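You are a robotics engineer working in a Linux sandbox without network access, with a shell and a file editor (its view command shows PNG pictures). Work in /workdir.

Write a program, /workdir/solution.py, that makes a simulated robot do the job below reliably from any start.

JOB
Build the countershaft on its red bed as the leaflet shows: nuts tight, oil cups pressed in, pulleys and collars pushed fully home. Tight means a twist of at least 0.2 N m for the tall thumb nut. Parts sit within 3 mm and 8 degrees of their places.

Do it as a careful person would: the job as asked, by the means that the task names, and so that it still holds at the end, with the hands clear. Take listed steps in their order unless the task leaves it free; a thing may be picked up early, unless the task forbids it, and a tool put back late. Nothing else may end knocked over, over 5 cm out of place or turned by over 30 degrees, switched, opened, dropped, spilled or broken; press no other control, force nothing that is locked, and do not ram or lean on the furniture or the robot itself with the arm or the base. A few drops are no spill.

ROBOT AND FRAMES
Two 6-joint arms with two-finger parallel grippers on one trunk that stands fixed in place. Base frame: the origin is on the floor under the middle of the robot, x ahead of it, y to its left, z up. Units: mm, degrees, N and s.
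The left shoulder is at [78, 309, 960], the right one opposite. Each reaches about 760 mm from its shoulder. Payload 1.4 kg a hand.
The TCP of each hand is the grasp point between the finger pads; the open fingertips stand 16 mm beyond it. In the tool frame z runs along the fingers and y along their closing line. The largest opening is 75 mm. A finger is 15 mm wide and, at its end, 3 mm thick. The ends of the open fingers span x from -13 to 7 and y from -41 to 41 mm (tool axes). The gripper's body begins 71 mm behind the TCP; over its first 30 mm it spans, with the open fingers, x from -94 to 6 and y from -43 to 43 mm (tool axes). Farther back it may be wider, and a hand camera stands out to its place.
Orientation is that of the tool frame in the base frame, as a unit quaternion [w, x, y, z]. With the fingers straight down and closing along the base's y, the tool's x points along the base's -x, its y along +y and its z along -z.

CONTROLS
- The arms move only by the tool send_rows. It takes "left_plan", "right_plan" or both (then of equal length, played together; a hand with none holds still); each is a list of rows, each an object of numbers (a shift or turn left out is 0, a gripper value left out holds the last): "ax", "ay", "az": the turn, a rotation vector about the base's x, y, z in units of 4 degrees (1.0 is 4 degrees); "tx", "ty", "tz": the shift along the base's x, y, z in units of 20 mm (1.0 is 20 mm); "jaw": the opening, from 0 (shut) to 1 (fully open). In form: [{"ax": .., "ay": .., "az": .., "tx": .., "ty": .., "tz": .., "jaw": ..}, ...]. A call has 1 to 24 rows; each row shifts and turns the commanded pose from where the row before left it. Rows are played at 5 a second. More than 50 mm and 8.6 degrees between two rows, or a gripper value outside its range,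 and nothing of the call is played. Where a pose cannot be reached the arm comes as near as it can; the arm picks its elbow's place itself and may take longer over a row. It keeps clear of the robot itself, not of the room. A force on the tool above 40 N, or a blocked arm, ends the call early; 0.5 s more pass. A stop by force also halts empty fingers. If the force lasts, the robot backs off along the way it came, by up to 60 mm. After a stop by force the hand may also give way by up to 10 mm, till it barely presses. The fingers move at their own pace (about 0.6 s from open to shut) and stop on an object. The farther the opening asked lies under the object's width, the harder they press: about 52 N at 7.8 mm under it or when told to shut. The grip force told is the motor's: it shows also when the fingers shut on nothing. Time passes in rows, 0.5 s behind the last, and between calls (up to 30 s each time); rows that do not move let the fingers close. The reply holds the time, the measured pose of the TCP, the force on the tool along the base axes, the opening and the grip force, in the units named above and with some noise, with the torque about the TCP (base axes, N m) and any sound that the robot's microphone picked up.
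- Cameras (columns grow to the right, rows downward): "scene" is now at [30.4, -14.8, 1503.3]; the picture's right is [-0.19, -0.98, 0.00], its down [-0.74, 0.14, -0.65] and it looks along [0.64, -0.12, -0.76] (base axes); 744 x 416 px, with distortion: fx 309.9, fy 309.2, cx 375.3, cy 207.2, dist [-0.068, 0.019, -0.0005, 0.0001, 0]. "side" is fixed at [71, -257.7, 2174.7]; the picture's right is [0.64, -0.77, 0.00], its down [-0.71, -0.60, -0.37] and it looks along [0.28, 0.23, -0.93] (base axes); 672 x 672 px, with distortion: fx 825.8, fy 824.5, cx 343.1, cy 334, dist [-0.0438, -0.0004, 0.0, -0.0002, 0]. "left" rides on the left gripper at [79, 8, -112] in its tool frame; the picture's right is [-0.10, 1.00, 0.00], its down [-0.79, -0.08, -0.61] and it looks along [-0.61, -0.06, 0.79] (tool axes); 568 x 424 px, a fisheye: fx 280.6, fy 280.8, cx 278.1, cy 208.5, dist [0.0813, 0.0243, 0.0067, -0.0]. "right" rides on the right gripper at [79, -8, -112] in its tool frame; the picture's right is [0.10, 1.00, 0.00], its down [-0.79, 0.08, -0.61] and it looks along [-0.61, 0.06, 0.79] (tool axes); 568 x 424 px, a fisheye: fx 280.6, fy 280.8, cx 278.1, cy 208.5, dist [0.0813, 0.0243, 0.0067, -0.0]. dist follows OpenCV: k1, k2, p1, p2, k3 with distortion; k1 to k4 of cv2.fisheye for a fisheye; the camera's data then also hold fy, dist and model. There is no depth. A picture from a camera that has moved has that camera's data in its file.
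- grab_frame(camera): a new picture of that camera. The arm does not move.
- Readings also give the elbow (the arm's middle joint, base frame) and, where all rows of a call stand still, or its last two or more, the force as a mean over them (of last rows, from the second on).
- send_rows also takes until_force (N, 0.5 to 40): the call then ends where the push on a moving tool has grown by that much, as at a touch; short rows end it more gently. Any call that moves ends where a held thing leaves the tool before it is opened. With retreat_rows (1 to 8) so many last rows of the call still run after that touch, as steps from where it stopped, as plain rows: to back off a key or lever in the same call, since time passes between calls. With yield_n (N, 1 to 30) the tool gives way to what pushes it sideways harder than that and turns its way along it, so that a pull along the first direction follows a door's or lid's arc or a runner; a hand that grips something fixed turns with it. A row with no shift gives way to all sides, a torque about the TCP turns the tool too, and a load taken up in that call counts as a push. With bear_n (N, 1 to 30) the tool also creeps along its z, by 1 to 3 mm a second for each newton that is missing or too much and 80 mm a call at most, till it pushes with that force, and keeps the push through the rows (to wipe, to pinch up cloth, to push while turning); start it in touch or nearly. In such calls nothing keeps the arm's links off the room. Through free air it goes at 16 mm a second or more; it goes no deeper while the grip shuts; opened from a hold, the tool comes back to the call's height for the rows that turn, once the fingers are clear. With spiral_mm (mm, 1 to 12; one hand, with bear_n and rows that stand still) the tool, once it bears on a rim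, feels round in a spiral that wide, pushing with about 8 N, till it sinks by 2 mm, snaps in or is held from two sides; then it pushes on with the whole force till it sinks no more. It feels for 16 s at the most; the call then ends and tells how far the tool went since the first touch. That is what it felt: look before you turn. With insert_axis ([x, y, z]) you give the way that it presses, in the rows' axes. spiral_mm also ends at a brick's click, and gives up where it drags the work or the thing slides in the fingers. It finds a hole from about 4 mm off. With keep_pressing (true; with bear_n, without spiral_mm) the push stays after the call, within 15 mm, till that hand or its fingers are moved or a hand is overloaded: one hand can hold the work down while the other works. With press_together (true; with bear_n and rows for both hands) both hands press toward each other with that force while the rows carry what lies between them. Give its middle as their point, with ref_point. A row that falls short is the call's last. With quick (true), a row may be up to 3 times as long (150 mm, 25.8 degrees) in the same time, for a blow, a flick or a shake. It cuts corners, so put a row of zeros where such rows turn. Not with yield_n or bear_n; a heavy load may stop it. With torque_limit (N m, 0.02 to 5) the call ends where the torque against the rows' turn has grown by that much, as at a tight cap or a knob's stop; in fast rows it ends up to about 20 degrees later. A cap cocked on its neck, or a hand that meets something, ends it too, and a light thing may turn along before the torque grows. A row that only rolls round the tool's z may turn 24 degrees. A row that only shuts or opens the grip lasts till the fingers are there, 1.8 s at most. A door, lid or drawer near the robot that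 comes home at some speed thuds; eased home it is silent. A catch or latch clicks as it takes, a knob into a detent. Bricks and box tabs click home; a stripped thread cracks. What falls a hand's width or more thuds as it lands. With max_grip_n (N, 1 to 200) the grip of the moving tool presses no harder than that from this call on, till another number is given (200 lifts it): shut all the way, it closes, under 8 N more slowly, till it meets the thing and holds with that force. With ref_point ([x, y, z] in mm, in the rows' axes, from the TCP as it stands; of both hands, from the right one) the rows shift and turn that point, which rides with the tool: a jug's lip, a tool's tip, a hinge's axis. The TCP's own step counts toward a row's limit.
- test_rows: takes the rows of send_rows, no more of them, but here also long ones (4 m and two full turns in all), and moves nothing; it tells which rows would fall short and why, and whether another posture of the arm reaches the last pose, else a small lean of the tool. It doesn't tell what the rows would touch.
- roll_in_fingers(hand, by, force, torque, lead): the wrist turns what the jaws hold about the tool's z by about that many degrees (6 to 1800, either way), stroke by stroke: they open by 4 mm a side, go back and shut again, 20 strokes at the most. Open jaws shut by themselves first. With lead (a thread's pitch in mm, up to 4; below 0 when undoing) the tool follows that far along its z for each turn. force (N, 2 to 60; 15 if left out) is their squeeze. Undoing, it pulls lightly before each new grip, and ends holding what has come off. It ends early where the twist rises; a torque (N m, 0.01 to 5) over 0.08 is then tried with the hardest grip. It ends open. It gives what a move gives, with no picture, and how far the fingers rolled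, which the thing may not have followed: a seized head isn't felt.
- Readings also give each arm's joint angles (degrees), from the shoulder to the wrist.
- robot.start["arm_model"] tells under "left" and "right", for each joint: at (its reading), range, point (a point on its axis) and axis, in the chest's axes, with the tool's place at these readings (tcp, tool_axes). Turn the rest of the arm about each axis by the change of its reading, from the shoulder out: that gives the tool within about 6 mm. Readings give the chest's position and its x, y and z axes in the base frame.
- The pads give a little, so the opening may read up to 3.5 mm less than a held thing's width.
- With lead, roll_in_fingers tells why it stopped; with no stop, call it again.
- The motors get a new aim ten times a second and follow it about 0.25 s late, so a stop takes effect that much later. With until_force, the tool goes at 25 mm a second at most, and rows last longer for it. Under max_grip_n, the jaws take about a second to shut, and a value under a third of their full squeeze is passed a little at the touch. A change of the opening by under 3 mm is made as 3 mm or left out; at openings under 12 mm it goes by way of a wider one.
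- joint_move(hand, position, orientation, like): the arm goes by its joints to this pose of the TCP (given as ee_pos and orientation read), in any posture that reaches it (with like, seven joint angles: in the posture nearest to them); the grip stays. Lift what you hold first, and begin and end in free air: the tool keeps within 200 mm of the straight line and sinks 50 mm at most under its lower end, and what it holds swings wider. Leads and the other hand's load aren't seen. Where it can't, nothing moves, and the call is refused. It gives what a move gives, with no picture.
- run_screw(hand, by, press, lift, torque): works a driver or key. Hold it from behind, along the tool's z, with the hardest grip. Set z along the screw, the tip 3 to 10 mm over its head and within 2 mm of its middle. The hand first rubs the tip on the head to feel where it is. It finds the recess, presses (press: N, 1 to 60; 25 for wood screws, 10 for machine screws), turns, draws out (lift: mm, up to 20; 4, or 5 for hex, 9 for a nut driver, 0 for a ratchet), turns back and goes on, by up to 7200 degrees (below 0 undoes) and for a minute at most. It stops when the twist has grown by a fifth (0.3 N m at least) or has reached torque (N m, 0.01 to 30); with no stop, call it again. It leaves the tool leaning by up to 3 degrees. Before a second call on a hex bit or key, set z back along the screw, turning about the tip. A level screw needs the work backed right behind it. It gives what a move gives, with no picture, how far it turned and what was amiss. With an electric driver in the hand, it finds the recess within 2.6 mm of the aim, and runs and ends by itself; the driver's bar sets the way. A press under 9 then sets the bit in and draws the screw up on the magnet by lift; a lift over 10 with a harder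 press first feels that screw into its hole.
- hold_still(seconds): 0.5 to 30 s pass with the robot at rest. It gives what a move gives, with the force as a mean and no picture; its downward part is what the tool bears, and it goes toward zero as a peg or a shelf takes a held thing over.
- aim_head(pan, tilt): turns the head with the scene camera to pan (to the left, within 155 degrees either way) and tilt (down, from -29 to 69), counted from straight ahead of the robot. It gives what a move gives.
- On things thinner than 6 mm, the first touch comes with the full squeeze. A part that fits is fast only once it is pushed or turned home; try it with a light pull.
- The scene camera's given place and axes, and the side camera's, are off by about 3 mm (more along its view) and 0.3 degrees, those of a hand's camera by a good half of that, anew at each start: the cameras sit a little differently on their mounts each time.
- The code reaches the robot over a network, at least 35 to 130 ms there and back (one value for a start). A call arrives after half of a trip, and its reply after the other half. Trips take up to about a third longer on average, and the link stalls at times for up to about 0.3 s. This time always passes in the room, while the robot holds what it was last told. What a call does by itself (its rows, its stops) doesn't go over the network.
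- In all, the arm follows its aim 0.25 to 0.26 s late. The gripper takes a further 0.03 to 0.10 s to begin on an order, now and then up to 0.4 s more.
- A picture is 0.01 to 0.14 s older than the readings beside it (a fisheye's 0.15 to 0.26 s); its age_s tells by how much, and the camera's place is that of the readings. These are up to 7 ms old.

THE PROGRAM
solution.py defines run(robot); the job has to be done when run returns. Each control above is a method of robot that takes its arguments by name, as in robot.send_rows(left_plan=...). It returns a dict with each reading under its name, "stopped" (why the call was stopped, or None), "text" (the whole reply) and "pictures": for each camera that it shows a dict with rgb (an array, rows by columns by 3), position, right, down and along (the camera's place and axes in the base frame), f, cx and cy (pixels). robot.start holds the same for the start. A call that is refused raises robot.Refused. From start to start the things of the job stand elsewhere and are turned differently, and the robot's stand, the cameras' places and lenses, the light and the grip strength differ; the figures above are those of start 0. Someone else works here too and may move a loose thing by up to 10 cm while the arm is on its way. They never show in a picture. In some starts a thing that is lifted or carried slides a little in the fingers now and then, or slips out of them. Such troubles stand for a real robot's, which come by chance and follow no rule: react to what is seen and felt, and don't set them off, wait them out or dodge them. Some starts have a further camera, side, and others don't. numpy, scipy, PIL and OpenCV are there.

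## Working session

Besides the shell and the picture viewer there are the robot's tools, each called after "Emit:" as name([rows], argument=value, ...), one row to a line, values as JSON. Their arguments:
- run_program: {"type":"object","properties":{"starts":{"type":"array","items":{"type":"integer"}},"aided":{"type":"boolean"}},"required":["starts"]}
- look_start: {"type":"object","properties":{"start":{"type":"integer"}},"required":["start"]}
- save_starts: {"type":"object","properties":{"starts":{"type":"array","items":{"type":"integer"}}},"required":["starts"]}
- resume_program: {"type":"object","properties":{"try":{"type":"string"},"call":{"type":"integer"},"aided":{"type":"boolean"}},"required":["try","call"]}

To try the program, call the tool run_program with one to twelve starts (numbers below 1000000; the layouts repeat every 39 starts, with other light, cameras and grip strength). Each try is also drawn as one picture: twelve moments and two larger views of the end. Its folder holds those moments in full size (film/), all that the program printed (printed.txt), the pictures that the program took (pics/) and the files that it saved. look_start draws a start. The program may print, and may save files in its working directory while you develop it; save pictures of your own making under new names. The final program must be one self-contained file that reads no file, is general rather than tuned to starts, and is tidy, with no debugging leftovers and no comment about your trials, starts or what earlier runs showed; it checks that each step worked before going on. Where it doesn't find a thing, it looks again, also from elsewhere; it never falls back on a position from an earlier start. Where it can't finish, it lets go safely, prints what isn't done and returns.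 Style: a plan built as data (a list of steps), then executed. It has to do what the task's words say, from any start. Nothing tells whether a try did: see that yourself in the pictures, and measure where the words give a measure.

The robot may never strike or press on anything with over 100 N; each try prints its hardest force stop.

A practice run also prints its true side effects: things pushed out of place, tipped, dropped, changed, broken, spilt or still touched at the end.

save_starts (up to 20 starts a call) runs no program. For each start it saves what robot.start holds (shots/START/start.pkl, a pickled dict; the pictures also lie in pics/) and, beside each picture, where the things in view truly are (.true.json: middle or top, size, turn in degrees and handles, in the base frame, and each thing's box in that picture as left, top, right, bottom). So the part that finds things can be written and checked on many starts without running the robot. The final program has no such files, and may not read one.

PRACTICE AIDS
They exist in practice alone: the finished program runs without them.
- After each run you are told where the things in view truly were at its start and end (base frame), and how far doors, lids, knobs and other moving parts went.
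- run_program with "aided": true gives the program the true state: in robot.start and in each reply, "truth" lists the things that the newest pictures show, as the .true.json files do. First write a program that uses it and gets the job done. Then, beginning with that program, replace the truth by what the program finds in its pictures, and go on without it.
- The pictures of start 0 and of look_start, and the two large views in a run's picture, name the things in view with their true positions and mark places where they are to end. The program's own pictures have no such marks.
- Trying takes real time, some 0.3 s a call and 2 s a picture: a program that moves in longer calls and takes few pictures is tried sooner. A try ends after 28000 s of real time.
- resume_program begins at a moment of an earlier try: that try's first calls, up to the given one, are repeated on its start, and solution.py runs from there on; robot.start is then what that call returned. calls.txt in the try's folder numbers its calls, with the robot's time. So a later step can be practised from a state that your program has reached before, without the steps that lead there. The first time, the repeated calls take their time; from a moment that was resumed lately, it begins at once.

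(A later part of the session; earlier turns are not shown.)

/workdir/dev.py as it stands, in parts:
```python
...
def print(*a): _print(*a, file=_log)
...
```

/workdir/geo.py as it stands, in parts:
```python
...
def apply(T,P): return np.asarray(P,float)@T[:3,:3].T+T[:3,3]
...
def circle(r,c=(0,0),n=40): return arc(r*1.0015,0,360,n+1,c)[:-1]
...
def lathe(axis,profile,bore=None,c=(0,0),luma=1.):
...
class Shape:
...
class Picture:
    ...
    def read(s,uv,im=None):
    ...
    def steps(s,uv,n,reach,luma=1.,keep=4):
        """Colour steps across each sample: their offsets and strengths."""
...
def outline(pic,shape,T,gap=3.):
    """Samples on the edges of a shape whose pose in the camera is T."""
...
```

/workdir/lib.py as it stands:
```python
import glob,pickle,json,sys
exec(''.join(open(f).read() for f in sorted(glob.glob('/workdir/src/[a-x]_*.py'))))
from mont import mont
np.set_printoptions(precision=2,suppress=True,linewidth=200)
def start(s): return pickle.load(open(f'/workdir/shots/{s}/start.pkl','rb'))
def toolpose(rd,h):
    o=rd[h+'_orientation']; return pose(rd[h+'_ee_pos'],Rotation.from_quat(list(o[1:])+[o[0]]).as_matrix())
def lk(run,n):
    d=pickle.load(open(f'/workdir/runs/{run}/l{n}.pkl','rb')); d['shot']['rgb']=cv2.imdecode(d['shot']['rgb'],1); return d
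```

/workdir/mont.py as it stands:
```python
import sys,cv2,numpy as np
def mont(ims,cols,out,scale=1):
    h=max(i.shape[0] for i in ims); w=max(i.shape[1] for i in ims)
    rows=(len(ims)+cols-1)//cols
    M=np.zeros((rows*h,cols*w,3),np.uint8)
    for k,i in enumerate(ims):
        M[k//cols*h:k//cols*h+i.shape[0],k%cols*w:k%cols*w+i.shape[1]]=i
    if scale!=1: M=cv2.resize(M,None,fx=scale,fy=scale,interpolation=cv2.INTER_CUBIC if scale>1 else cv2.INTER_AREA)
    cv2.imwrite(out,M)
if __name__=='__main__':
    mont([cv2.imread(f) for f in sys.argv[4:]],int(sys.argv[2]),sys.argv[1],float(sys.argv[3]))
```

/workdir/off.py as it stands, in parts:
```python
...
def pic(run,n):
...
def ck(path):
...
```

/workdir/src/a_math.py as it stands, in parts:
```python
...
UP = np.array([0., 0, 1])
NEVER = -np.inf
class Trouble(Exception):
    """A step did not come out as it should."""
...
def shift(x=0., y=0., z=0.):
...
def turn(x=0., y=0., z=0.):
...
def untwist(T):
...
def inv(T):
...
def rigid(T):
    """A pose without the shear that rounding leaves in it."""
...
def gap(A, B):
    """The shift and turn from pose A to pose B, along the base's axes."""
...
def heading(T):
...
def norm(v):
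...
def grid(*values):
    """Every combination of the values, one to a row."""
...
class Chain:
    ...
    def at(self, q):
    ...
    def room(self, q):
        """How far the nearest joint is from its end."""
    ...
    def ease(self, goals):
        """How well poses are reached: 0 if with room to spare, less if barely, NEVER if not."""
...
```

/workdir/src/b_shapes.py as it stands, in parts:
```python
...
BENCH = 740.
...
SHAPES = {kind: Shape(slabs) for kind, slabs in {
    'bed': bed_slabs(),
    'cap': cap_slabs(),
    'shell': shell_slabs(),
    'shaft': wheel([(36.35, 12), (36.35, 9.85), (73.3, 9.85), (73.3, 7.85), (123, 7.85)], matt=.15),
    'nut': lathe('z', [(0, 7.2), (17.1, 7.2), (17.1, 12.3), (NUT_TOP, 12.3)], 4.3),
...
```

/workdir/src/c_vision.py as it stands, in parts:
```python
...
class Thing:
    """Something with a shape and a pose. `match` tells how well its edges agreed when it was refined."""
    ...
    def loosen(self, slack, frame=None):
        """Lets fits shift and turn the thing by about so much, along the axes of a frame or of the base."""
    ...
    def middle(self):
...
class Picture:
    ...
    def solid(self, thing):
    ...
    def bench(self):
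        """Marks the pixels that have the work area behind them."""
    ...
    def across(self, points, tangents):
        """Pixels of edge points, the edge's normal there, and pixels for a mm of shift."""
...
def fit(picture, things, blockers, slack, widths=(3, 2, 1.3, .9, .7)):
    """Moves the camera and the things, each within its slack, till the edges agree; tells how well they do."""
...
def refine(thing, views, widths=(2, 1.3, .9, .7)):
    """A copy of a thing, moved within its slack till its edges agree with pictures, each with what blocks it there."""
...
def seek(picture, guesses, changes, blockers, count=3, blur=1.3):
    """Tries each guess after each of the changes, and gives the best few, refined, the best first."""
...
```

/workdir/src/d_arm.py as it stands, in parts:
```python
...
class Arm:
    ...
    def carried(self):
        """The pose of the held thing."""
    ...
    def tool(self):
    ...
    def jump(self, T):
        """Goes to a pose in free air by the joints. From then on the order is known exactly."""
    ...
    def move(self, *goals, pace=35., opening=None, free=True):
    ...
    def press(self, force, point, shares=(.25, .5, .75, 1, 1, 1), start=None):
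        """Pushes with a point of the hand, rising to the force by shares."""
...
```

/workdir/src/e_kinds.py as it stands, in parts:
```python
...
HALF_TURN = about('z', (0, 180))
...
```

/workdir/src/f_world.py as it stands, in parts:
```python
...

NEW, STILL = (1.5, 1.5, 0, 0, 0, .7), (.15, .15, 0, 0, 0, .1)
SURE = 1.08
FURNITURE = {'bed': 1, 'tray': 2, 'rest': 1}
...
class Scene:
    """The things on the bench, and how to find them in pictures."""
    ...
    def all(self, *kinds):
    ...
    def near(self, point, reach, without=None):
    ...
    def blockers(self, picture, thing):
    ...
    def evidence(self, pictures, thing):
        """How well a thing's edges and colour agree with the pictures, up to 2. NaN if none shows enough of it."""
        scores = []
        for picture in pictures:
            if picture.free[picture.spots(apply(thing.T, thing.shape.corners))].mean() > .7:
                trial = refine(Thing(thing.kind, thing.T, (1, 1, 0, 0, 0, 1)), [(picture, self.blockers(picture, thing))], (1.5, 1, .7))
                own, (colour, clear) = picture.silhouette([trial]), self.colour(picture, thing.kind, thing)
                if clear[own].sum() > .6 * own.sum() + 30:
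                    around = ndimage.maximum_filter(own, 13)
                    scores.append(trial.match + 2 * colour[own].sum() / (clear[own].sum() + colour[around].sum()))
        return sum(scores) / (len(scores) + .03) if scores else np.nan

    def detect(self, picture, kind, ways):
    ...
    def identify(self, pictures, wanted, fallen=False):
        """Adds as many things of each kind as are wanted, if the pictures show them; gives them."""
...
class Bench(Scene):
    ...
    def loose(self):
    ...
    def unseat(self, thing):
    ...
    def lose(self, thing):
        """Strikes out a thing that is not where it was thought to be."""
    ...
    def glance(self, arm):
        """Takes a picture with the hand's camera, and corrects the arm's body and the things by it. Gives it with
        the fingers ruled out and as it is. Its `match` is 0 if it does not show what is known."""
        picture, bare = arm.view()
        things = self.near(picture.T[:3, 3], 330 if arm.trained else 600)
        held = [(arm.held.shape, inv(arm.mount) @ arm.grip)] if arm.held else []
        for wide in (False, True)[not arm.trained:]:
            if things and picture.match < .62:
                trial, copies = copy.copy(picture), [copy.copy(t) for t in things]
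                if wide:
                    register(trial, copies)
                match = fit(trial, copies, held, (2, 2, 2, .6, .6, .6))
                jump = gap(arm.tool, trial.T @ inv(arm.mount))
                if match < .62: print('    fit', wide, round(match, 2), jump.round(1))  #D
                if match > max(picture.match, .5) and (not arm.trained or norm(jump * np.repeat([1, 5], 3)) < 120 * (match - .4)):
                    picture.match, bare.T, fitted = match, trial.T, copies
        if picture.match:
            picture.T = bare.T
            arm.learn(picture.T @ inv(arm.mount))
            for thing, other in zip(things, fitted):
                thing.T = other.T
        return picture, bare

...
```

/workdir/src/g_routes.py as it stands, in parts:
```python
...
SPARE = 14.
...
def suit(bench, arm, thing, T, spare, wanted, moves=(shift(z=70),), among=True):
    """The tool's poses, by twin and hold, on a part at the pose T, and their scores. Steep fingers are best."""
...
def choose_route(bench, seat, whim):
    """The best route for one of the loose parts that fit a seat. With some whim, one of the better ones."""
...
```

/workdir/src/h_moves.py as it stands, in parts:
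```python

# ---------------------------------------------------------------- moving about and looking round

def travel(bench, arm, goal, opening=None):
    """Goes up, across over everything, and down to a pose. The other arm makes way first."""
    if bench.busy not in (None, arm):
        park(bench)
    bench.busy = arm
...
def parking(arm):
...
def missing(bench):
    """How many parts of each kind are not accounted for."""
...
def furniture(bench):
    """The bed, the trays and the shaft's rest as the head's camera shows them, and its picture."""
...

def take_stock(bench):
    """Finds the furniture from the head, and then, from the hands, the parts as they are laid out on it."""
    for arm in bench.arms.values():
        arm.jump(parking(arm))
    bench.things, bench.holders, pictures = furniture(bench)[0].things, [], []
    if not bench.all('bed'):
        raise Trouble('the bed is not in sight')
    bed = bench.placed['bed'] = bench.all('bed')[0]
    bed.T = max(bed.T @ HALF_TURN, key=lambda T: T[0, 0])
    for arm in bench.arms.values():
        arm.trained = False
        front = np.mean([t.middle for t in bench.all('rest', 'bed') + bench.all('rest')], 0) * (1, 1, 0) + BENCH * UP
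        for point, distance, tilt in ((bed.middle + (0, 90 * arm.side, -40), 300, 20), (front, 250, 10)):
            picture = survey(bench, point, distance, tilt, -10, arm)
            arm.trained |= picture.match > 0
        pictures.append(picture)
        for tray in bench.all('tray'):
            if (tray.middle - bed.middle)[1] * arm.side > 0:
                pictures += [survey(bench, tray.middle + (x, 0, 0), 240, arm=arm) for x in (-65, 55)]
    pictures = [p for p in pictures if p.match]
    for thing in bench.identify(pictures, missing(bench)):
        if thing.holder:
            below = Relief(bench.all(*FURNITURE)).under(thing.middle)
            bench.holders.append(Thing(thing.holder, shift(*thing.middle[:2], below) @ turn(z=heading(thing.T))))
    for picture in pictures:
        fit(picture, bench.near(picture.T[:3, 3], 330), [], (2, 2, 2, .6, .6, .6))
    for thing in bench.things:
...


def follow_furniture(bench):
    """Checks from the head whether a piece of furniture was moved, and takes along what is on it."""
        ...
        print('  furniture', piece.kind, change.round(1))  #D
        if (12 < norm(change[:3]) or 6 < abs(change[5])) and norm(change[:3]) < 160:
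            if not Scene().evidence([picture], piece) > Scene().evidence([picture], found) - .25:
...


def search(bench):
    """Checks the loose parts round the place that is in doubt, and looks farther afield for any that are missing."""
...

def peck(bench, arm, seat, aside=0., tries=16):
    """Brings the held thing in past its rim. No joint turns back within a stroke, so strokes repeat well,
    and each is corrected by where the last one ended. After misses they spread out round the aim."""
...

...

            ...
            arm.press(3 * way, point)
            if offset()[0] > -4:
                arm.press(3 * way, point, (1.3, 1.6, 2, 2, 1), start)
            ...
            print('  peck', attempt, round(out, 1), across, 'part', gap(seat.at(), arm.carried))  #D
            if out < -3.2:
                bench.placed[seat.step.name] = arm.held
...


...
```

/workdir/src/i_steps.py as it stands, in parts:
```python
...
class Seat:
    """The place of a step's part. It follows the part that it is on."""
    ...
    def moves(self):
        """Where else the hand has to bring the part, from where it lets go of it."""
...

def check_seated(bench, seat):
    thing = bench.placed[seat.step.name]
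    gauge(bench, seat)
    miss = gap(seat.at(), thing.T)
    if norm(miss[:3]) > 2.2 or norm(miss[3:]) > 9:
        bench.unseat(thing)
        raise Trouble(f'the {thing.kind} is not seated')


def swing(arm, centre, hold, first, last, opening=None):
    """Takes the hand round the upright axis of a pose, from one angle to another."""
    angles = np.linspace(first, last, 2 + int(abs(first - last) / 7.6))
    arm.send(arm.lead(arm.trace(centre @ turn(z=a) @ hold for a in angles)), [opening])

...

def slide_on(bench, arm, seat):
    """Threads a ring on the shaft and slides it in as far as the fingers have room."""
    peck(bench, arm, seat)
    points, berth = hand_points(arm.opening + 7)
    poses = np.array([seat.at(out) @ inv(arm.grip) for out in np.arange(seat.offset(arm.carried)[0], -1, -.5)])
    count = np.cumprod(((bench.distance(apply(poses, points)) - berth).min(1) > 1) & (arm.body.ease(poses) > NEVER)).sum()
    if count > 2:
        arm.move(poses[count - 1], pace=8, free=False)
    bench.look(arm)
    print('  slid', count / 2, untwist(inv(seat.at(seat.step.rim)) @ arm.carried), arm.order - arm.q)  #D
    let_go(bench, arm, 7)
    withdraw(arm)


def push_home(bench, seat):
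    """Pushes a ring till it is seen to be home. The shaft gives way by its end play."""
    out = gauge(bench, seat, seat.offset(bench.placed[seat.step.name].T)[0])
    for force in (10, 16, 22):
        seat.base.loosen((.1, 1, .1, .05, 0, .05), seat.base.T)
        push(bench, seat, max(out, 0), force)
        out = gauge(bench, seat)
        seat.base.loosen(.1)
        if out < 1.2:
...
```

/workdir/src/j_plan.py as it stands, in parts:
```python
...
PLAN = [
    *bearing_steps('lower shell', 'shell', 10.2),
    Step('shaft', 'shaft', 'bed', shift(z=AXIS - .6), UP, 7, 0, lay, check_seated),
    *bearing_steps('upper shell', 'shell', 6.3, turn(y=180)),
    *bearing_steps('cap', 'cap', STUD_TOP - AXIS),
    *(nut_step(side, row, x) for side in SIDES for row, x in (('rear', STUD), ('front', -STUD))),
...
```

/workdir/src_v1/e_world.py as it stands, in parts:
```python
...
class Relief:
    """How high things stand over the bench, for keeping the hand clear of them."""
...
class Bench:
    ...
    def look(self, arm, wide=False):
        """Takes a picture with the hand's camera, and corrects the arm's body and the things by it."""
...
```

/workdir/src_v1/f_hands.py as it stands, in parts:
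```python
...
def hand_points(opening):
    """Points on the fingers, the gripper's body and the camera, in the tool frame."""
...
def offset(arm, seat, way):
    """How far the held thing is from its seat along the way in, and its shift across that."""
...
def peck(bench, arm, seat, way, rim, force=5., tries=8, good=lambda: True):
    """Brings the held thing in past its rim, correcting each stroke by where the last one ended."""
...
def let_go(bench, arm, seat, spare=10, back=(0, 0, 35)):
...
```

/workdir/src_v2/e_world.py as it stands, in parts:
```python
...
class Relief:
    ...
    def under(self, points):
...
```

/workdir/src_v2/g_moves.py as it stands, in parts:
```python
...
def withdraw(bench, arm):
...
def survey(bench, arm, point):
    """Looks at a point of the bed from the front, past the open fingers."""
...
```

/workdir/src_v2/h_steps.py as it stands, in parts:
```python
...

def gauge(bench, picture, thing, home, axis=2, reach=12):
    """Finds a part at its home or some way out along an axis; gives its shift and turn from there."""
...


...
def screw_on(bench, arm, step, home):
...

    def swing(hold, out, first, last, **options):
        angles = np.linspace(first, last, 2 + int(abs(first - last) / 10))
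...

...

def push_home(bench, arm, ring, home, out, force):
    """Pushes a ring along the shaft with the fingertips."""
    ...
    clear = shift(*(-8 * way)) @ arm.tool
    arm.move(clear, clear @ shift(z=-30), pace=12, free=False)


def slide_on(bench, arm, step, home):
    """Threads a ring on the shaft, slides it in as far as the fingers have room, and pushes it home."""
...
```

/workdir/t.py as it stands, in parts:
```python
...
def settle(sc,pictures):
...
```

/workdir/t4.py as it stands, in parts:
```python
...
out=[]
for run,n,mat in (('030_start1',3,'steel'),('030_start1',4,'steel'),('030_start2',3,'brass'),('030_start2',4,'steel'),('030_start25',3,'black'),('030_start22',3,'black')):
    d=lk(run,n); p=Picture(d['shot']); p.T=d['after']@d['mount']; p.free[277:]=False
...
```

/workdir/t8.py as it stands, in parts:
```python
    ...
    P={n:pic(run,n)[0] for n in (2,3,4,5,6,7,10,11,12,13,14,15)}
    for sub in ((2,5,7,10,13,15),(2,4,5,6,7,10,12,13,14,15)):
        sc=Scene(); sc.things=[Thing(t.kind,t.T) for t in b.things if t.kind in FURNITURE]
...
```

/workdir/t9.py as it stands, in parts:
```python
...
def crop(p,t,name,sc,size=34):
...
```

```bash
cd /workdir; python3 - <<'E'
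import re
def sub(f,a,b):
    s=open(f).read(); assert s.count(a)==1,(f,a,s.count(a)); open(f,'w').write(s.replace(a,b))
open('ed.py','w').write('''def sub(f,a,b):
    f='/workdir/src/'+f; import glob; f,=glob.glob(f+'*')
    s=open(f).read(); assert s.count(a)==1,(f,a,s.count(a)); open(f,'w').write(s.replace(a,b))
def redo(f,start,end,new):
    f='/workdir/src/'+f; import glob; f,=glob.glob(f+'*')
    s=open(f).read(); assert s.count(start)==1,(start,s.count(start)); i=s.index(start); j=s.index(end,i+1) if end else len(s); open(f,'w').write(s[:i]+new+s[j:])
''')
E
python3 - <<'E'
import sys; sys.path.insert(0,'/workdir')
from ed import *
sub('f','''        scores = []
        for picture in pictures:
            if picture.free''','''        scores, sizes = [], []
        for picture in pictures:
            if picture.free''')
sub('f','''colour[around].sum()))
        return sum(scores) / (len(scores) + .03) if scores else np.nan''','''colour[around].sum()))
                    sizes.append(own.sum())
        return np.average(scores, weights=sizes) - .04 / len(scores) if scores else np.nan''')
redo('h','def take_stock','def follow_furniture','''def settle(bench, pictures):
    """Moves the trays and the rest to where some nearer pictures show them best."""
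    changes = grid(range(-10, 11), range(-45, 46), [0], [0], [0], np.arange(-4.5, 5, 1.5))
    for _ in range(2):
        for piece in bench.all('rest', 'tray'):
            views = [(p, bench.blockers(p, piece)) for p in pictures if norm(p.T[:3, 3] - piece.middle) < 420]
            guesses = [piece] + [seek(picture, [piece], changes, blockers)[0] for picture, blockers in views]
            piece.T = max((refine(guess, views) for guess in guesses), key=lambda t: t.match).T
        for picture in pictures:
            fit(picture, bench.things, [], CAMERA)


def take_stock(bench):
    """Finds the furniture from the head, and then, from the hands, the parts as they are laid out on it."""
    for arm in bench.arms.values():
        arm.jump(parking(arm))
    bench.things, bench.holders, pictures = furniture(bench)[0].things, [], []
    if not bench.all('bed'):
        raise Trouble('the bed is not in sight')
    bed = bench.placed['bed'] = bench.all('bed')[0]
    bed.T = max(bed.T @ HALF_TURN, key=lambda T: T[0, 0])
    for arm in bench.arms.values():
        arm.trained, overviews = False, []
        front = np.mean([t.middle for t in bench.all('rest', 'bed') + bench.all('rest')], 0) * (1, 1, 0) + BENCH * UP
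        for point, distance, tilt in ((bed.middle + (0, 90 * arm.side, -40), 300, 20), (front, 250, 25)):
            overviews.append(survey(bench, point, distance, tilt, -10, arm))
            arm.trained |= overviews[-1].match > 0
        if not arm.trained:
            raise Trouble(f'the {arm.hand} hand does not see what the head saw')
        settle(bench, [p for p in overviews if p.match])
        pictures.append(overviews[-1])
        for tray, (x, y, *view) in itertools.product(bench.all('tray'), TRAY_VIEWS):
            if (tray.middle - bed.middle)[1] * arm.side > 0:
                pictures.append(survey(bench, tray.middle + (x, y * arm.side, 0), *view, arm))
    pictures = [p for p in pictures if p.match]
    for thing in bench.identify(pictures, missing(bench)):
        if thing.holder:
            below = Relief(bench.all(*FURNITURE)).under(thing.middle)
            bench.holders.append(Thing(thing.holder, shift(*thing.middle[:2], below) @ turn(z=heading(thing.T))))
    for picture in pictures:
        fit(picture, bench.near(picture.T[:3, 3], 330), [], CAMERA)
    for thing in bench.things:
        thing.loosen(STILL)
    if missing(bench):
        search(bench)


''')
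sub('h','''# ---------------------------------------------------------------- moving about and looking round
''','''# ---------------------------------------------------------------- moving about and looking round

# How a tray is looked at: how far ahead and outward of its middle, from how far, and the tool's tilt and yaw.
TRAY_VIEWS = ((-20, 0, 260, 20, 30), (45, 0, 260, 30, 0), (20, 40, 250, 25, -30), (-60, 40, 230, 25, -30))

''')
sub('f','NEW, STILL = (1.5, 1.5, 0, 0, 0, .7), (.15, .15, 0, 0, 0, .1)','NEW, STILL, CAMERA = (1.5, 1.5, 0, 0, 0, .7), (.15, .15, 0, 0, 0, .1), (2, 2, 2, .6, .6, .6)  # slacks')
sub('f','held, (2, 2, 2, .6, .6, .6))','held, CAMERA)')
E
sed -i 's/for sub in ((2,5,7,10,13,15),(2,4,5,6,7,10,12,13,14,15)):/for sub in ((2,4,5,6,7,10,12,13,14,15),):/' t8.py
(python3 t8.py 1 11 14 18 2 22 > /tmp/a.txt 2>&1 &  python3 t8.py 24 25 30 33 37 5 > /tmp/b.txt 2>&1; wait); cat /tmp/a.txt /tmp/b.txt; grep -n "look" runs/036_start22/log.txt | awk '{print $3,$6}' | tr '\n' ' '
```

```text
 1 10  57s 155 163 175 147 155 129 146 140 136 153 149 162 174 147 152 134 152 136 []
11 10  53s 150 157 172 141 152 126 141 126 132 144 139 156 171 140 145 126 147 126 []
14 10  54s 155 156 173 150 157 131 145 129 136 153 152 159 171 149 155 129 153 137 []
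18 10  54s 151 152 170 143 152 126 139 130 131 145 132 155 171 141 145 126 152 127 []
 2 10  51s 154 160 175 146 151 131 142 131 135 146 144 157 173 143 147 124 152 131 []
22 10  52s 147 153 167 140 146 119 135 122 122 142 139 156 173 137 143 129 142 132 []
24 10  56s 147 157 172 142 152 129 139 129 128 144 134 152 169 138 145 121 149 129 []
25 10  52s 152 157 173 147 153 126 143 128 132 150 137 156 169 140 147 130 149 132 []
30 10  55s 156 159 174 143 155 130 147 132 135   . 139 156 176 144 150 131 157 133 [('shaft', np.float64(1.54), array([455.,  28., 774.]))]
33 10  54s 150 155 169 142 151 121 138 125 125 145 142 158 174 143 149 127 154 133 []
37 10  49s 151 161 171 147 153 125 143 135 134 149 151 163 173 146 151 130 151 136 []
 5 10  53s 148 151 168 142 150 121 141 126 124 150 134 157 172 139 145 133 148 129 []
139 m0.77 140 m0.68 141 m0.70 142 m0.74 143 m0.75 144 m0.61 145 m0.59 146 m0.64 147 m0.65 148 m0.62 149 m0.62 150 m0.64 151 m0.62 152 m0.62 153 m0.69 154 m0.71 155 m0.70 156 m0.75 157 m0.57 158 m0.59 159 m0.60 160 m0.61 161 m0.66 162 m0.62 163 m0.63 164 m0.74 165 m0.79 166 m0.81 167 m0.78 168 m0.67 169 m0.66 170 m0.69 171 m0.69 172 m0.68 173 m0.71 174 m0.73 175 m0.74 176 m0.75 177 m0.75 178 m0.77 179 m0.60 180 m0.57 181 m0.58 182 m0.59 183 m0.71 184 m0.64 185 m0.64 186 m0.75 187 m0.80 188 m0.82 189 m0.83 190 m0.69 191 m0.70 192 m0.68 193 m0.70 194 m0.68 195 m0.77 196 m0.70 197 m0.74 198 m0.71 199 m0.69 200 m0.73 201 m0.71 202 m0.72 203 m0.70 204 m0.69 205 m0.71 206 m0.70 207 m0.70 
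```

```bash
cd /workdir; cat > t.py <<'E'
from t9 import *
ims=[]
for n in (157,180):
    p,bare,d=pic('036_start22',n); th=[Thing(k,T) for k,T,_,_ in d['things']]
    th=[t for t in th if norm(t.middle-p.T[:3,3])<330+t.shape.radius]
    solids=[p.solid(t) for t in th]; held=[(SHAPES[d['held'][0]],inv(d['mount'])@d['held'][1])] if d['held'] else []
    im=cv2.resize(p.rgb[:290,:,::-1].astype(np.uint8),None,fx=3,fy=3,interpolation=cv2.INTER_CUBIC)
    out=[]
    for k,s in enumerate(solids):
        pts,tan,matt=p.outline(*s,solids[:k]+solids[k+1:]+held)
        if not len(pts): continue
        px,nr,_=p.across(pts,tan); o,st=p.steps(px,nr,1.75,matt); m=(st*np.exp(-.5*(o/.7)**2)).max(1)
        out.append((th[k].kind,len(m),round(float(m.mean()),2)))
        for (u,v),q in zip(px,m): cv2.circle(im,(int(u*3+1),int(v*3+1)),2,(0,255,0) if q>.4 else (255,0,255),-1)
    print(out); ims.append(im[::-1,::-1][:,250:1450])
cv2.imwrite('v/m.jpg',cv2.resize(np.hstack(ims),None,fx=.8,fy=.8))
E
python3 t.py
```

```text
[('bed', 339, 0.46), ('tray', 149, 0.94), ('shell', 26, 0.31), ('shell', 18, 0.71), ('shaft', 112, 0.4), ('shell', 42, 0.41), ('shell', 22, 0.44), ('cap', 127, 0.51), ('cap', 38, 0.54), ('nut', 56, 0.58), ('nut', 112, 0.56), ('nut', 60, 0.76), ('oil cup', 86, 0.6), ('oil cup', 36, 0.56), ('spacer', 66, 0.42)]
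[('bed', 426, 0.48), ('tray', 129, 0.97), ('shell', 24, 0.13), ('shell', 27, 0.49), ('shaft', 77, 0.44), ('shell', 44, 0.46), ('shell', 41, 0.56), ('cap', 118, 0.55), ('cap', 77, 0.64), ('nut', 37, 0.49), ('nut', 121, 0.57), ('nut', 62, 0.68), ('nut', 35, 0.58), ('oil cup', 69, 0.54), ('oil cup', 70, 0.57), ('spacer', 20, 0.43), ('vee pulley', 186, 0.5), ('flanged pulley', 8, 0.66)]
```

View /workdir/v/m.jpg

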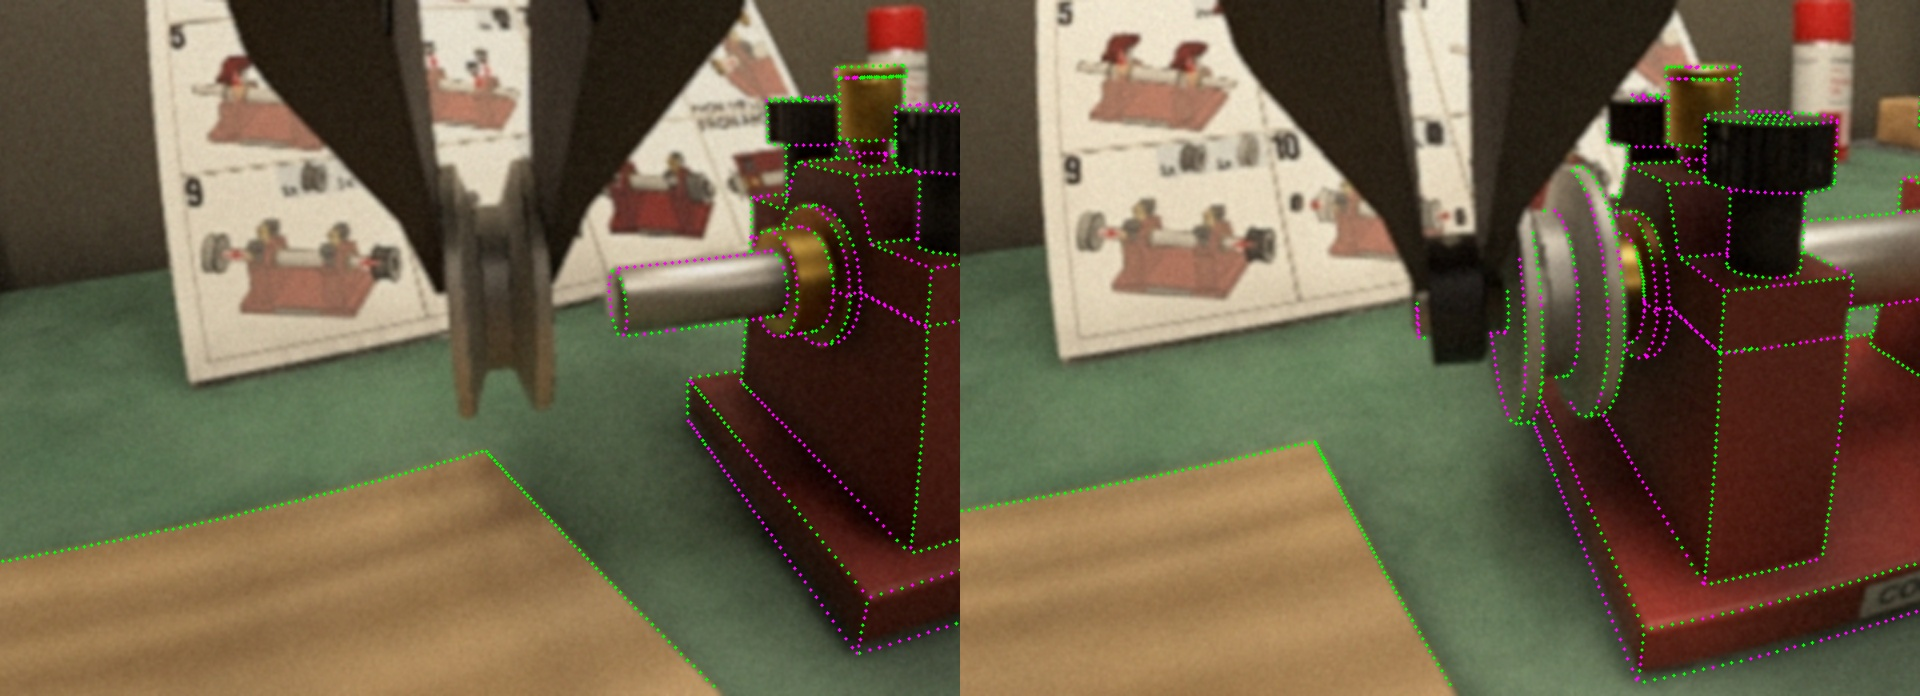

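```bash
cd /workdir; python3 - <<'E'
from ed import *
sub('f','match > max(picture.match, .5) and (not arm.trained or norm(jump * np.repeat([1, 5], 3)) < 120 * (match - .4))',
 'match > max(picture.match, .45) and (norm(jump * np.repeat([1, 5], 3)) < 120 * (match - .38) if arm.trained else match > .55)')
redo('i','def gauge','def lay','''def gauge(bench, seat, expected=0., right=lambda T: True):
    """Looks at a part that was put on its seat, and tells how far out of it it stands. If it is not clearly seen or
    does not seem right, it is looked at from elsewhere too."""
    thing, arm, point = bench.placed[seat.step.name], bench.busy, seat.at(expected)[:3, 3]
    close = bool(arm) and norm(arm.tool[:3, 3] - point) < 75 and arm.opening > 15
    sightings = []
    for view in (None, (160, 25, 0), (170, 35, -35))[not close:]:
        picture = survey(bench, point, *view) if view else bench.look(arm)
        guesses = [Thing(thing.kind, seat.at(out) @ turn(y=lean)) for out in (expected, *np.arange(0, seat.step.rim + 2))
                   for lean in (0, -8, 8, -16, 16)[:5 if thing.kind == 'shell' else 1]]
        for guess in guesses:
            guess.loosen((.4, .8, .6, 1, 2, 1), guess.T)
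        blockers = bench.blockers(picture, thing)
        there, other = refine(guesses[0], [(picture, blockers)]), seek(picture, guesses, np.zeros((1, 6)), blockers)[0]
        sightings.append(other if other.match > there.match + .03 else there)
        print('  gauge', thing.kind, round(there.match, 2), round(other.match, 2), untwist(inv(seat.at()) @ sightings[-1].T))  #D
        if sightings[-1].match > .5 and right(sightings[-1].T):
            sightings = sightings[-1:]
            break
    best = max(sightings, key=lambda t: t.match)
    if best.match < .42:
        bench.lose(thing)
        raise Trouble(f'the {thing.kind} is not in its place')
    thing.T = best.T
    thing.loosen(.1)
    return seat.offset(thing.T)[0]


''')
redo('i','def check_seated','def swing','''def check_seated(bench, seat):
    def seated(T):
        miss = gap(seat.at(), T)
        return norm(miss[:3]) < 2.2 and norm(miss[3:]) < 10

    thing = bench.placed[seat.step.name]
    gauge(bench, seat, right=seated)
    if not seated(thing.T):
        bench.unseat(thing)
        raise Trouble(f'the {thing.kind} is not seated')


''')
sub('i','''    arm.move(clear, clear @ shift(z=-30), pace=12, free=False)
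    survey(bench, thing.middle, 160, 25, arm=arm)
''','''    arm.move(clear, clear @ shift(z=-30), pace=12, free=False)
    survey(bench, thing.middle, 160, 25, arm=arm)
''')
sub('h','def peck(bench, arm, seat, aside=0., tries=16):\n    """Brings the held thing in past its rim.','def peck(bench, arm, seat, aside=0., depth=3.2, tries=16):\n    """Brings the held thing in past its rim by a depth.')
sub('h','if offset()[0] > -4:','if offset()[0] > -depth - .8:')
sub('h','if out < -3.2:','if out < -depth:')
sub('h',"or 6 < abs(change[5])","or 12 < abs(change[5])")
redo('i','def slide_on','def push_home','''def slide_on(bench, arm, seat):
    """Threads a ring on the shaft and slides it in as far as the fingers have room."""
    peck(bench, arm, seat, depth=5.2)
    points, berth = hand_points(arm.opening + 7)
    poses = np.array([seat.at(out) @ inv(arm.grip) for out in np.arange(seat.offset(arm.carried)[0], -9, -.5).clip(0)])
    count = np.cumprod(((bench.distance(apply(poses, points)) - berth).min(1) > 1) & (arm.body.ease(poses) > NEVER)).sum()
    if count > 2:
        arm.move(poses[count - 1], pace=8, free=False)
    safe = seat.step.rim - arm.held.shape.corners[:, 1].max() - 4
    for force in (5, 10):
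        if seat.offset(arm.carried)[0] > safe:
            arm.press(force * seat.way, arm.carried[:3, 3])
    print('  slid', count / 2, untwist(inv(seat.at(seat.step.rim)) @ arm.carried), arm.order - arm.q)  #D
    if seat.offset(arm.carried)[0] > safe:
        bench.unseat(arm.held)
        arm.move(seat.at(seat.step.rim + 12) @ inv(arm.grip), pace=8, free=False)
        raise Trouble(f'the {arm.held.kind} sticks on the end of the shaft')
    let_go(bench, arm, 7)
    withdraw(arm)


''')
E
cat > t.py <<'E'
from off import *
import lib
for f,k in (('runs/030_start25/t121.ck',1),('runs/030_start2/t893.ck',13)):
    b=ck(f)
    for t in b.things: t.T=rigid(t.T); t.pivot=rigid(t.pivot)
    seat=Seat(b,PLAN[k])
    for t in b.loose():
        if t.kind==seat.step.kind:
            print(t.kind,t.middle,t.T[2,:3],heading(t.T))
            for a in b.arms.values():
                p,s=suit(b,a,t,t.T,SPARE,4); print('  ',a.hand,(s>NEVER).sum(),s.max(),np.nonzero(s.max(0)>NEVER)[0])
    for a in b.arms.values():
        p,s=suit(b,a,t if t.kind==seat.step.kind else b.all(seat.step.kind)[0],seat.at(seat.step.rest),4,2,seat.moves()); print(' end',a.hand,np.nonzero(s.max(0)>NEVER)[0])
    try: r=choose_route(b,seat,1); print(r.score,r.arm.hand,r.stop)
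    except Trouble as e: print(e)
E
python3 t.py
```

```text
shell [ 535.35 -154.51  760.25] [-0. -0. -1.] -0.5605904803676821
   left 2 -8.670492264792953 [100 101]
   right 17 -1.000000365012621 [ 85  86  87  88  89  90  91  92  93  94  95  96  97  98  99 100 101]
shell [ 472.51 -152.49  765.28] [0.25 0.   0.97] -0.7771184388233128
   left 11 -2.5020212087471245 [ 39  40  41  42  43  44 145 146 147 148 149]
   right 42 -0.17034291064863588 [ 25  26  27  28  29  30  31  32  33  34  35  36  37  38  39  40  41  42  43  44 135 136 137 138 139 140 141 142 143 144 145 146 147 148]
shell [531.91 244.59 760.25] [-0. -0. -1.] -6.7449033711622075
   left 0 -inf []
   right 0 -inf []
 end left []
 end right [46 47 48 49 50 51]
no hand can take the shell to its place
spacer [476.77 353.65 769.3 ] [-0.5   0.    0.87] 0.378438641922764
   left 251 -0.016835948654627994 [ 0  1  2  3  4  5 14 15 16 17 18 19 20 21 22 23 24 33 34 35 36 37 38 39 40 41 42 43 52 53 54 55 56]
   right 0 -inf []
 end left [ 0  1  2  3  4  5  6 13 14 15 16 17 18 19 20 21 22 23 24 25 32 33 34 35 36 37 38 39 40 41 42 43 44 51 52 53 54 55 56]
 end right [ 2  3 21 22 40 41]
-3.395081490219206 left None
```

```bash
cd /workdir; grep -A32 "== left oil cup" runs/030_start22/log.txt | cut -c1-150 | grep -v "^   !" | head -60; cat > t.py <<'E'
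from t9 import *
import re
L=open('runs/030_start22/log.txt').read(); i=L.index('== left oil cup'); ns=[int(x) for x in re.findall(r'look (\d+)',L[i:])[:8]]
rows=[[],[]]
for n in ns:
    p,bare,d=pic('030_start22',n); sc=Scene(); sc.things=[Thing(k,T) for k,T,_,_ in d['things']]
    if d['held']:
        d2=lk('030_start22',n+1); t=Thing('oil cup',d['after']@(d2['held'] or d['held'])[1])
    else: t=min(sc.all('oil cup'),key=lambda t:norm(t.middle-d['after'][:3,3]))
    if n in ns[:1]+ns[3:]:
        rows[0].append(cv2.resize(crop(bare,t,'',sc,76),None,fx=.6,fy=.6)); bare.free[:]=False; rows[1].append(cv2.resize(crop(bare,t,'',sc,76),None,fx=.6,fy=.6))
cv2.imwrite('v/m.jpg',np.vstack([np.hstack(r) for r in rows]))
E
python3 t.py
```

```text
== left oil cup left score -5.5 [612.42 279.33 768.8 ] z [ 0.62 -0.17 -0.77] [ 0.61 -0.21 -0.76] stop None c 611 t 1263.6
  look 125 c614 l m0.64 d [-1.1 -0.2  0.9 -0.  -0.3  0.2] p 1.0
  found 0.45 [ 0.4 -0.1  0.   0.   0.   0.1] 0.45 [ 1.1 -0.4 -0.   0.  -0.   6. ]
    fit False 0.61 [ 1.3  0.  -0.5 -0.1  0.  -0.2]
    fit True 0.61 [ 1.3  0.  -0.5 -0.1  0.  -0.3]
  look 126 c616 l m0.61 d [ 1.3  0.  -0.5 -0.1  0.  -0.2] p 1.0
  take oil cup True [ 1.  -0.9  0.9  0.  -0.2  0. ] c 617
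    fit False 0.61 [-0.2 -0.2 -0.1  0.1  0.1  0.1]
    fit True 0.61 [-0.2 -0.2 -0.1  0.1  0.1  0.1]
  look 127 c619 l m0.61 d [-0.2 -0.2 -0.1  0.   0.1  0.1] p 1.0
  opening 16.0 54.8 off [-1.8 -0.8  0.3 -0.1 -0.3  0. ]
    held 0.31 [ 0.8 -0.3  0.1  0.1  0.2 -0. ] true-est [-1.4 -0.7  1. ] 2
  look 128 c621 l m0.66 d [-0.9 -0.3  0.1  0.1 -0.1  0.2] p 1.0
    grip 0.3 0.31 [ 3.2 -0.   0.8 -0.  13.   0. ]
    held 0.30 [-0.4 -0.2 -0.  -0.   1.  -0. ] true-est [-0.6  0.5  0.4] 2
  look 129 c624 l m0.66 d [ 0.2  1.1  0.  -0.1  0.1 -0.2] p 1.0
    grip 0.37 0.38 [-0.8 -0.   2.1  0.   7.9 -0. ]
    held 0.37 [-0.  -0.   0.1 -0.   0.  -0. ] true-est [-0.3 -0.  -0.1] 3
  air 4.3 [0.41 0.69 0.  ] [0. 0. 0.]
  look 130 c628 l m0.62 d [-0.1  0.3  0.3  0.1  0.   0. ] p 1.0
    held 0.37 [ 0.  -0.   0.1 -0.  -0.  -0. ] true-est [-0.1 -0.9  0.2] 2
  peck 0 -5.6 [0.58 0.23 0.  ] part [ 0.57  0.22  1.94  0.18 -0.16  0.25]
  press 10 [-0.18 -0.2   0.48  0.28  0.05  0.21] [1.9, -0.6, 10.7]
  press 15 [-1.29  0.34 -1.16  0.35  0.54  0.27] [1.1, -1.0, 14.9]
  press 20 [-3.41 -0.1  -4.62  0.29  0.96  0.18] [1.7, -0.4, 18.8]
  press 25 [-3.32 -0.6  -6.16  0.18  1.06  0.12] [1.1, -0.3, 22.3]
    fit False 0.62 [ 0.2 -0.1 -0.9 -0.   0.1 -0.1]
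    fit True 0.62 [ 0.2 -0.1 -0.9 -0.   0.1 -0.1]
  look 131 c636 l m0.62 d [ 0.2 -0.1 -0.9 -0.   0.1 -0.1] p 1.0
  gauge oil cup 0.54 0.59 [-0.07  0.14  0.63  0.2   0.93  0.05]
CHECKPOINT s11 call 636 clock 1298.7 real 3061
== right oil cup right score -6.1 [ 614.43 -218.53  768.8 ] z [ 0.35  0.61 -0.71] [ 0.4   0.58 -0.71] stop None c 636 t 1298.7
```

View /workdir/v/m.jpg

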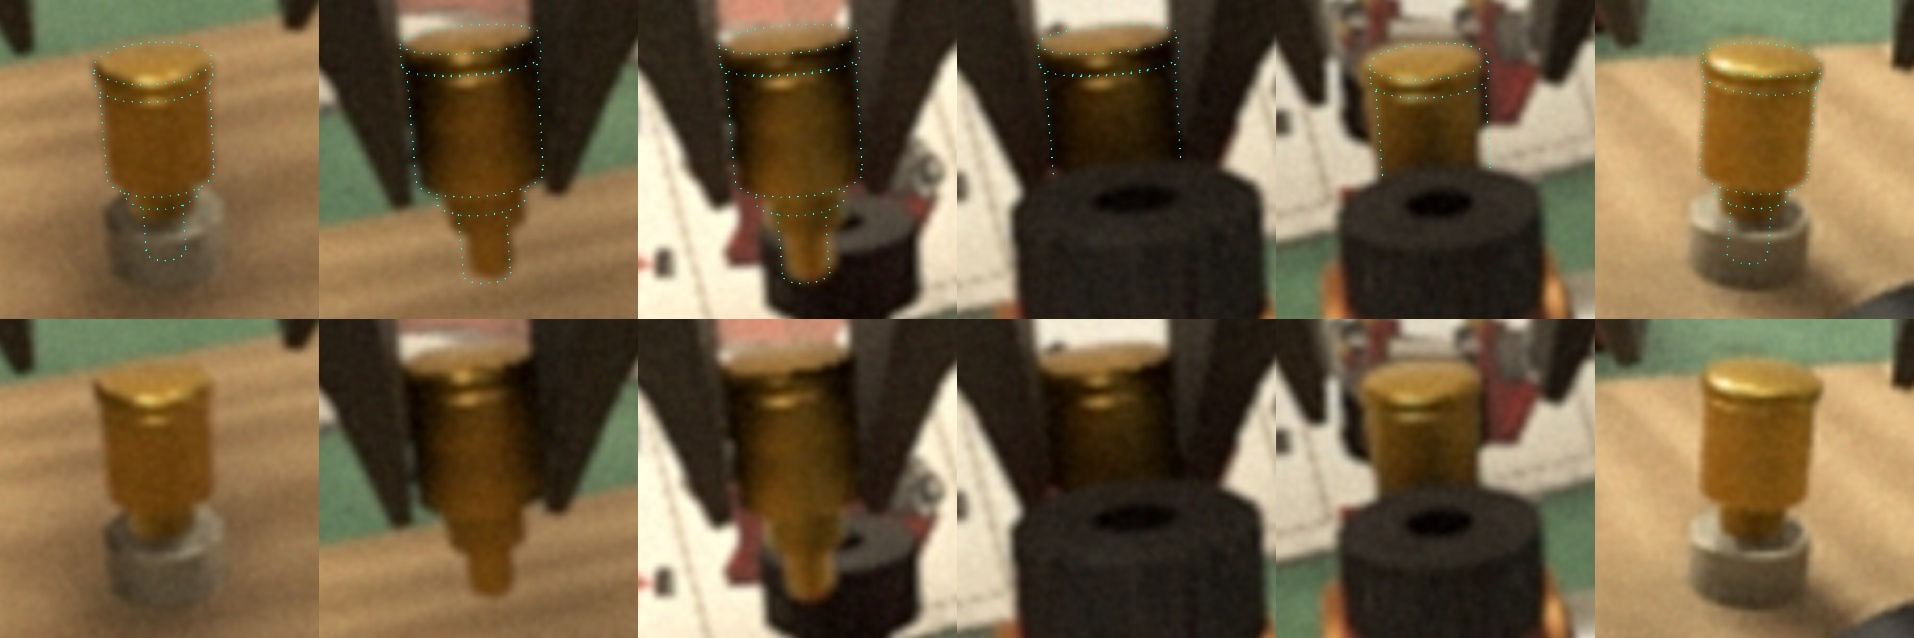

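```bash
cd /workdir; cat > t.py <<'E'
from t9 import *
import re,lib
data=[]
for run in ('030_start1','030_start2','030_start22'):
    L=open(f'runs/{run}/log.txt').read()
    for name in ('== left oil cup','== right oil cup'):
        if name not in L: continue
        i=L.index(name); ns=[int(x) for x in re.findall(r'look (\d+)',L[i:])[:5]]
        for n in ns[:2]+ns[3:]:
            p,bare,d=pic(run,n); sc=Scene(); sc.things=[Thing(k,T) for k,T,_,_ in d['things']]
            if d['held']: t=Thing('oil cup',d['after']@d['held'][1]); data.append((bare,t.T,[],(.7,.7,.7,1,1,0)))
            else:
                t=min(sc.all('oil cup'),key=lambda t:norm(t.middle-d['after'][:3,3])); data.append((p,t.T,[p.solid(Thing('socket',shift(*t.middle[:2],753.5)))],(.7,.7,.2,.3,.3,0)))
print(len(data))
def shape(v):
    rs,z1,rn,z2,rb0,rb,z3,rl,z4,rt=v
    return Shape(lathe('z',[(0,rs),(z1,rs),(z1,rn),(z2,rn),(z2,rb0),(z2+1,rb)],rims=(True,False),matt=M)+lathe('z',[(z2+1,rb),(z3,rb),(z3,rl),(z4-1,rl)],rims=(False,False),matt=M)+lathe('z',[(z4-1,rl),(z4,rt)],rims=(False,True),matt=M))
def score(sh):
    SHAPES['oil cup']=sh
    return np.array([refine(Thing('oil cup',T,sl),[(p,bl)],(1.5,1,.7)).match for p,T,bl,sl in data])
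print(score(SHAPES['oil cup']).round(2))
M=.5
v=np.array([2.9,9.5,5,13.2,7.2,7.8,28,8.3,30.6,7.4]); best=score(shape(v)).mean(); print(best)
for st in (.4,.2,.1):
    for k in range(len(v)):
        for s in (1,-1):
            while True:
                w=v.copy(); w[k]+=s*st*(2 if k in (1,6) else 1); sc=score(shape(w)).mean()
                if sc>best+.0005: v,best=w,sc
                else: break
    print(v,best)
print(score(shape(v)).round(2))
sc=Scene(); ims=[cv2.resize(crop(p,refine(Thing('oil cup',T,sl),[(p,bl)],(1.5,1,.7)),'',sc,76),None,fx=.6,fy=.6) for p,T,bl,sl in data[1::2][:6]]
cv2.imwrite('v/m.jpg',np.hstack(ims))
E
python3 t.py
```

```text
20
[0.61 0.53 0.48 0.49 0.58 0.59 0.43 0.46 0.6  0.54 0.48 0.44 0.51 0.52 0.38 0.38 0.63 0.56 0.39 0.43]
0.4742603556797043
[ 2.9  7.1  5.  12.4  7.6  8.2 26.4  8.3 30.6  7.4] 0.6092116857882645
[ 2.9  6.7  5.  12.4  7.8  8.  26.8  8.5 30.6  7.6] 0.6259950386385518
[ 3.   6.5  5.  12.5  7.8  8.1 26.8  8.5 30.6  7.6] 0.633958178200124
[0.73 0.66 0.59 0.59 0.68 0.73 0.57 0.65 0.69 0.67 0.63 0.54 0.64 0.67 0.54 0.54 0.69 0.71 0.6  0.56]
```

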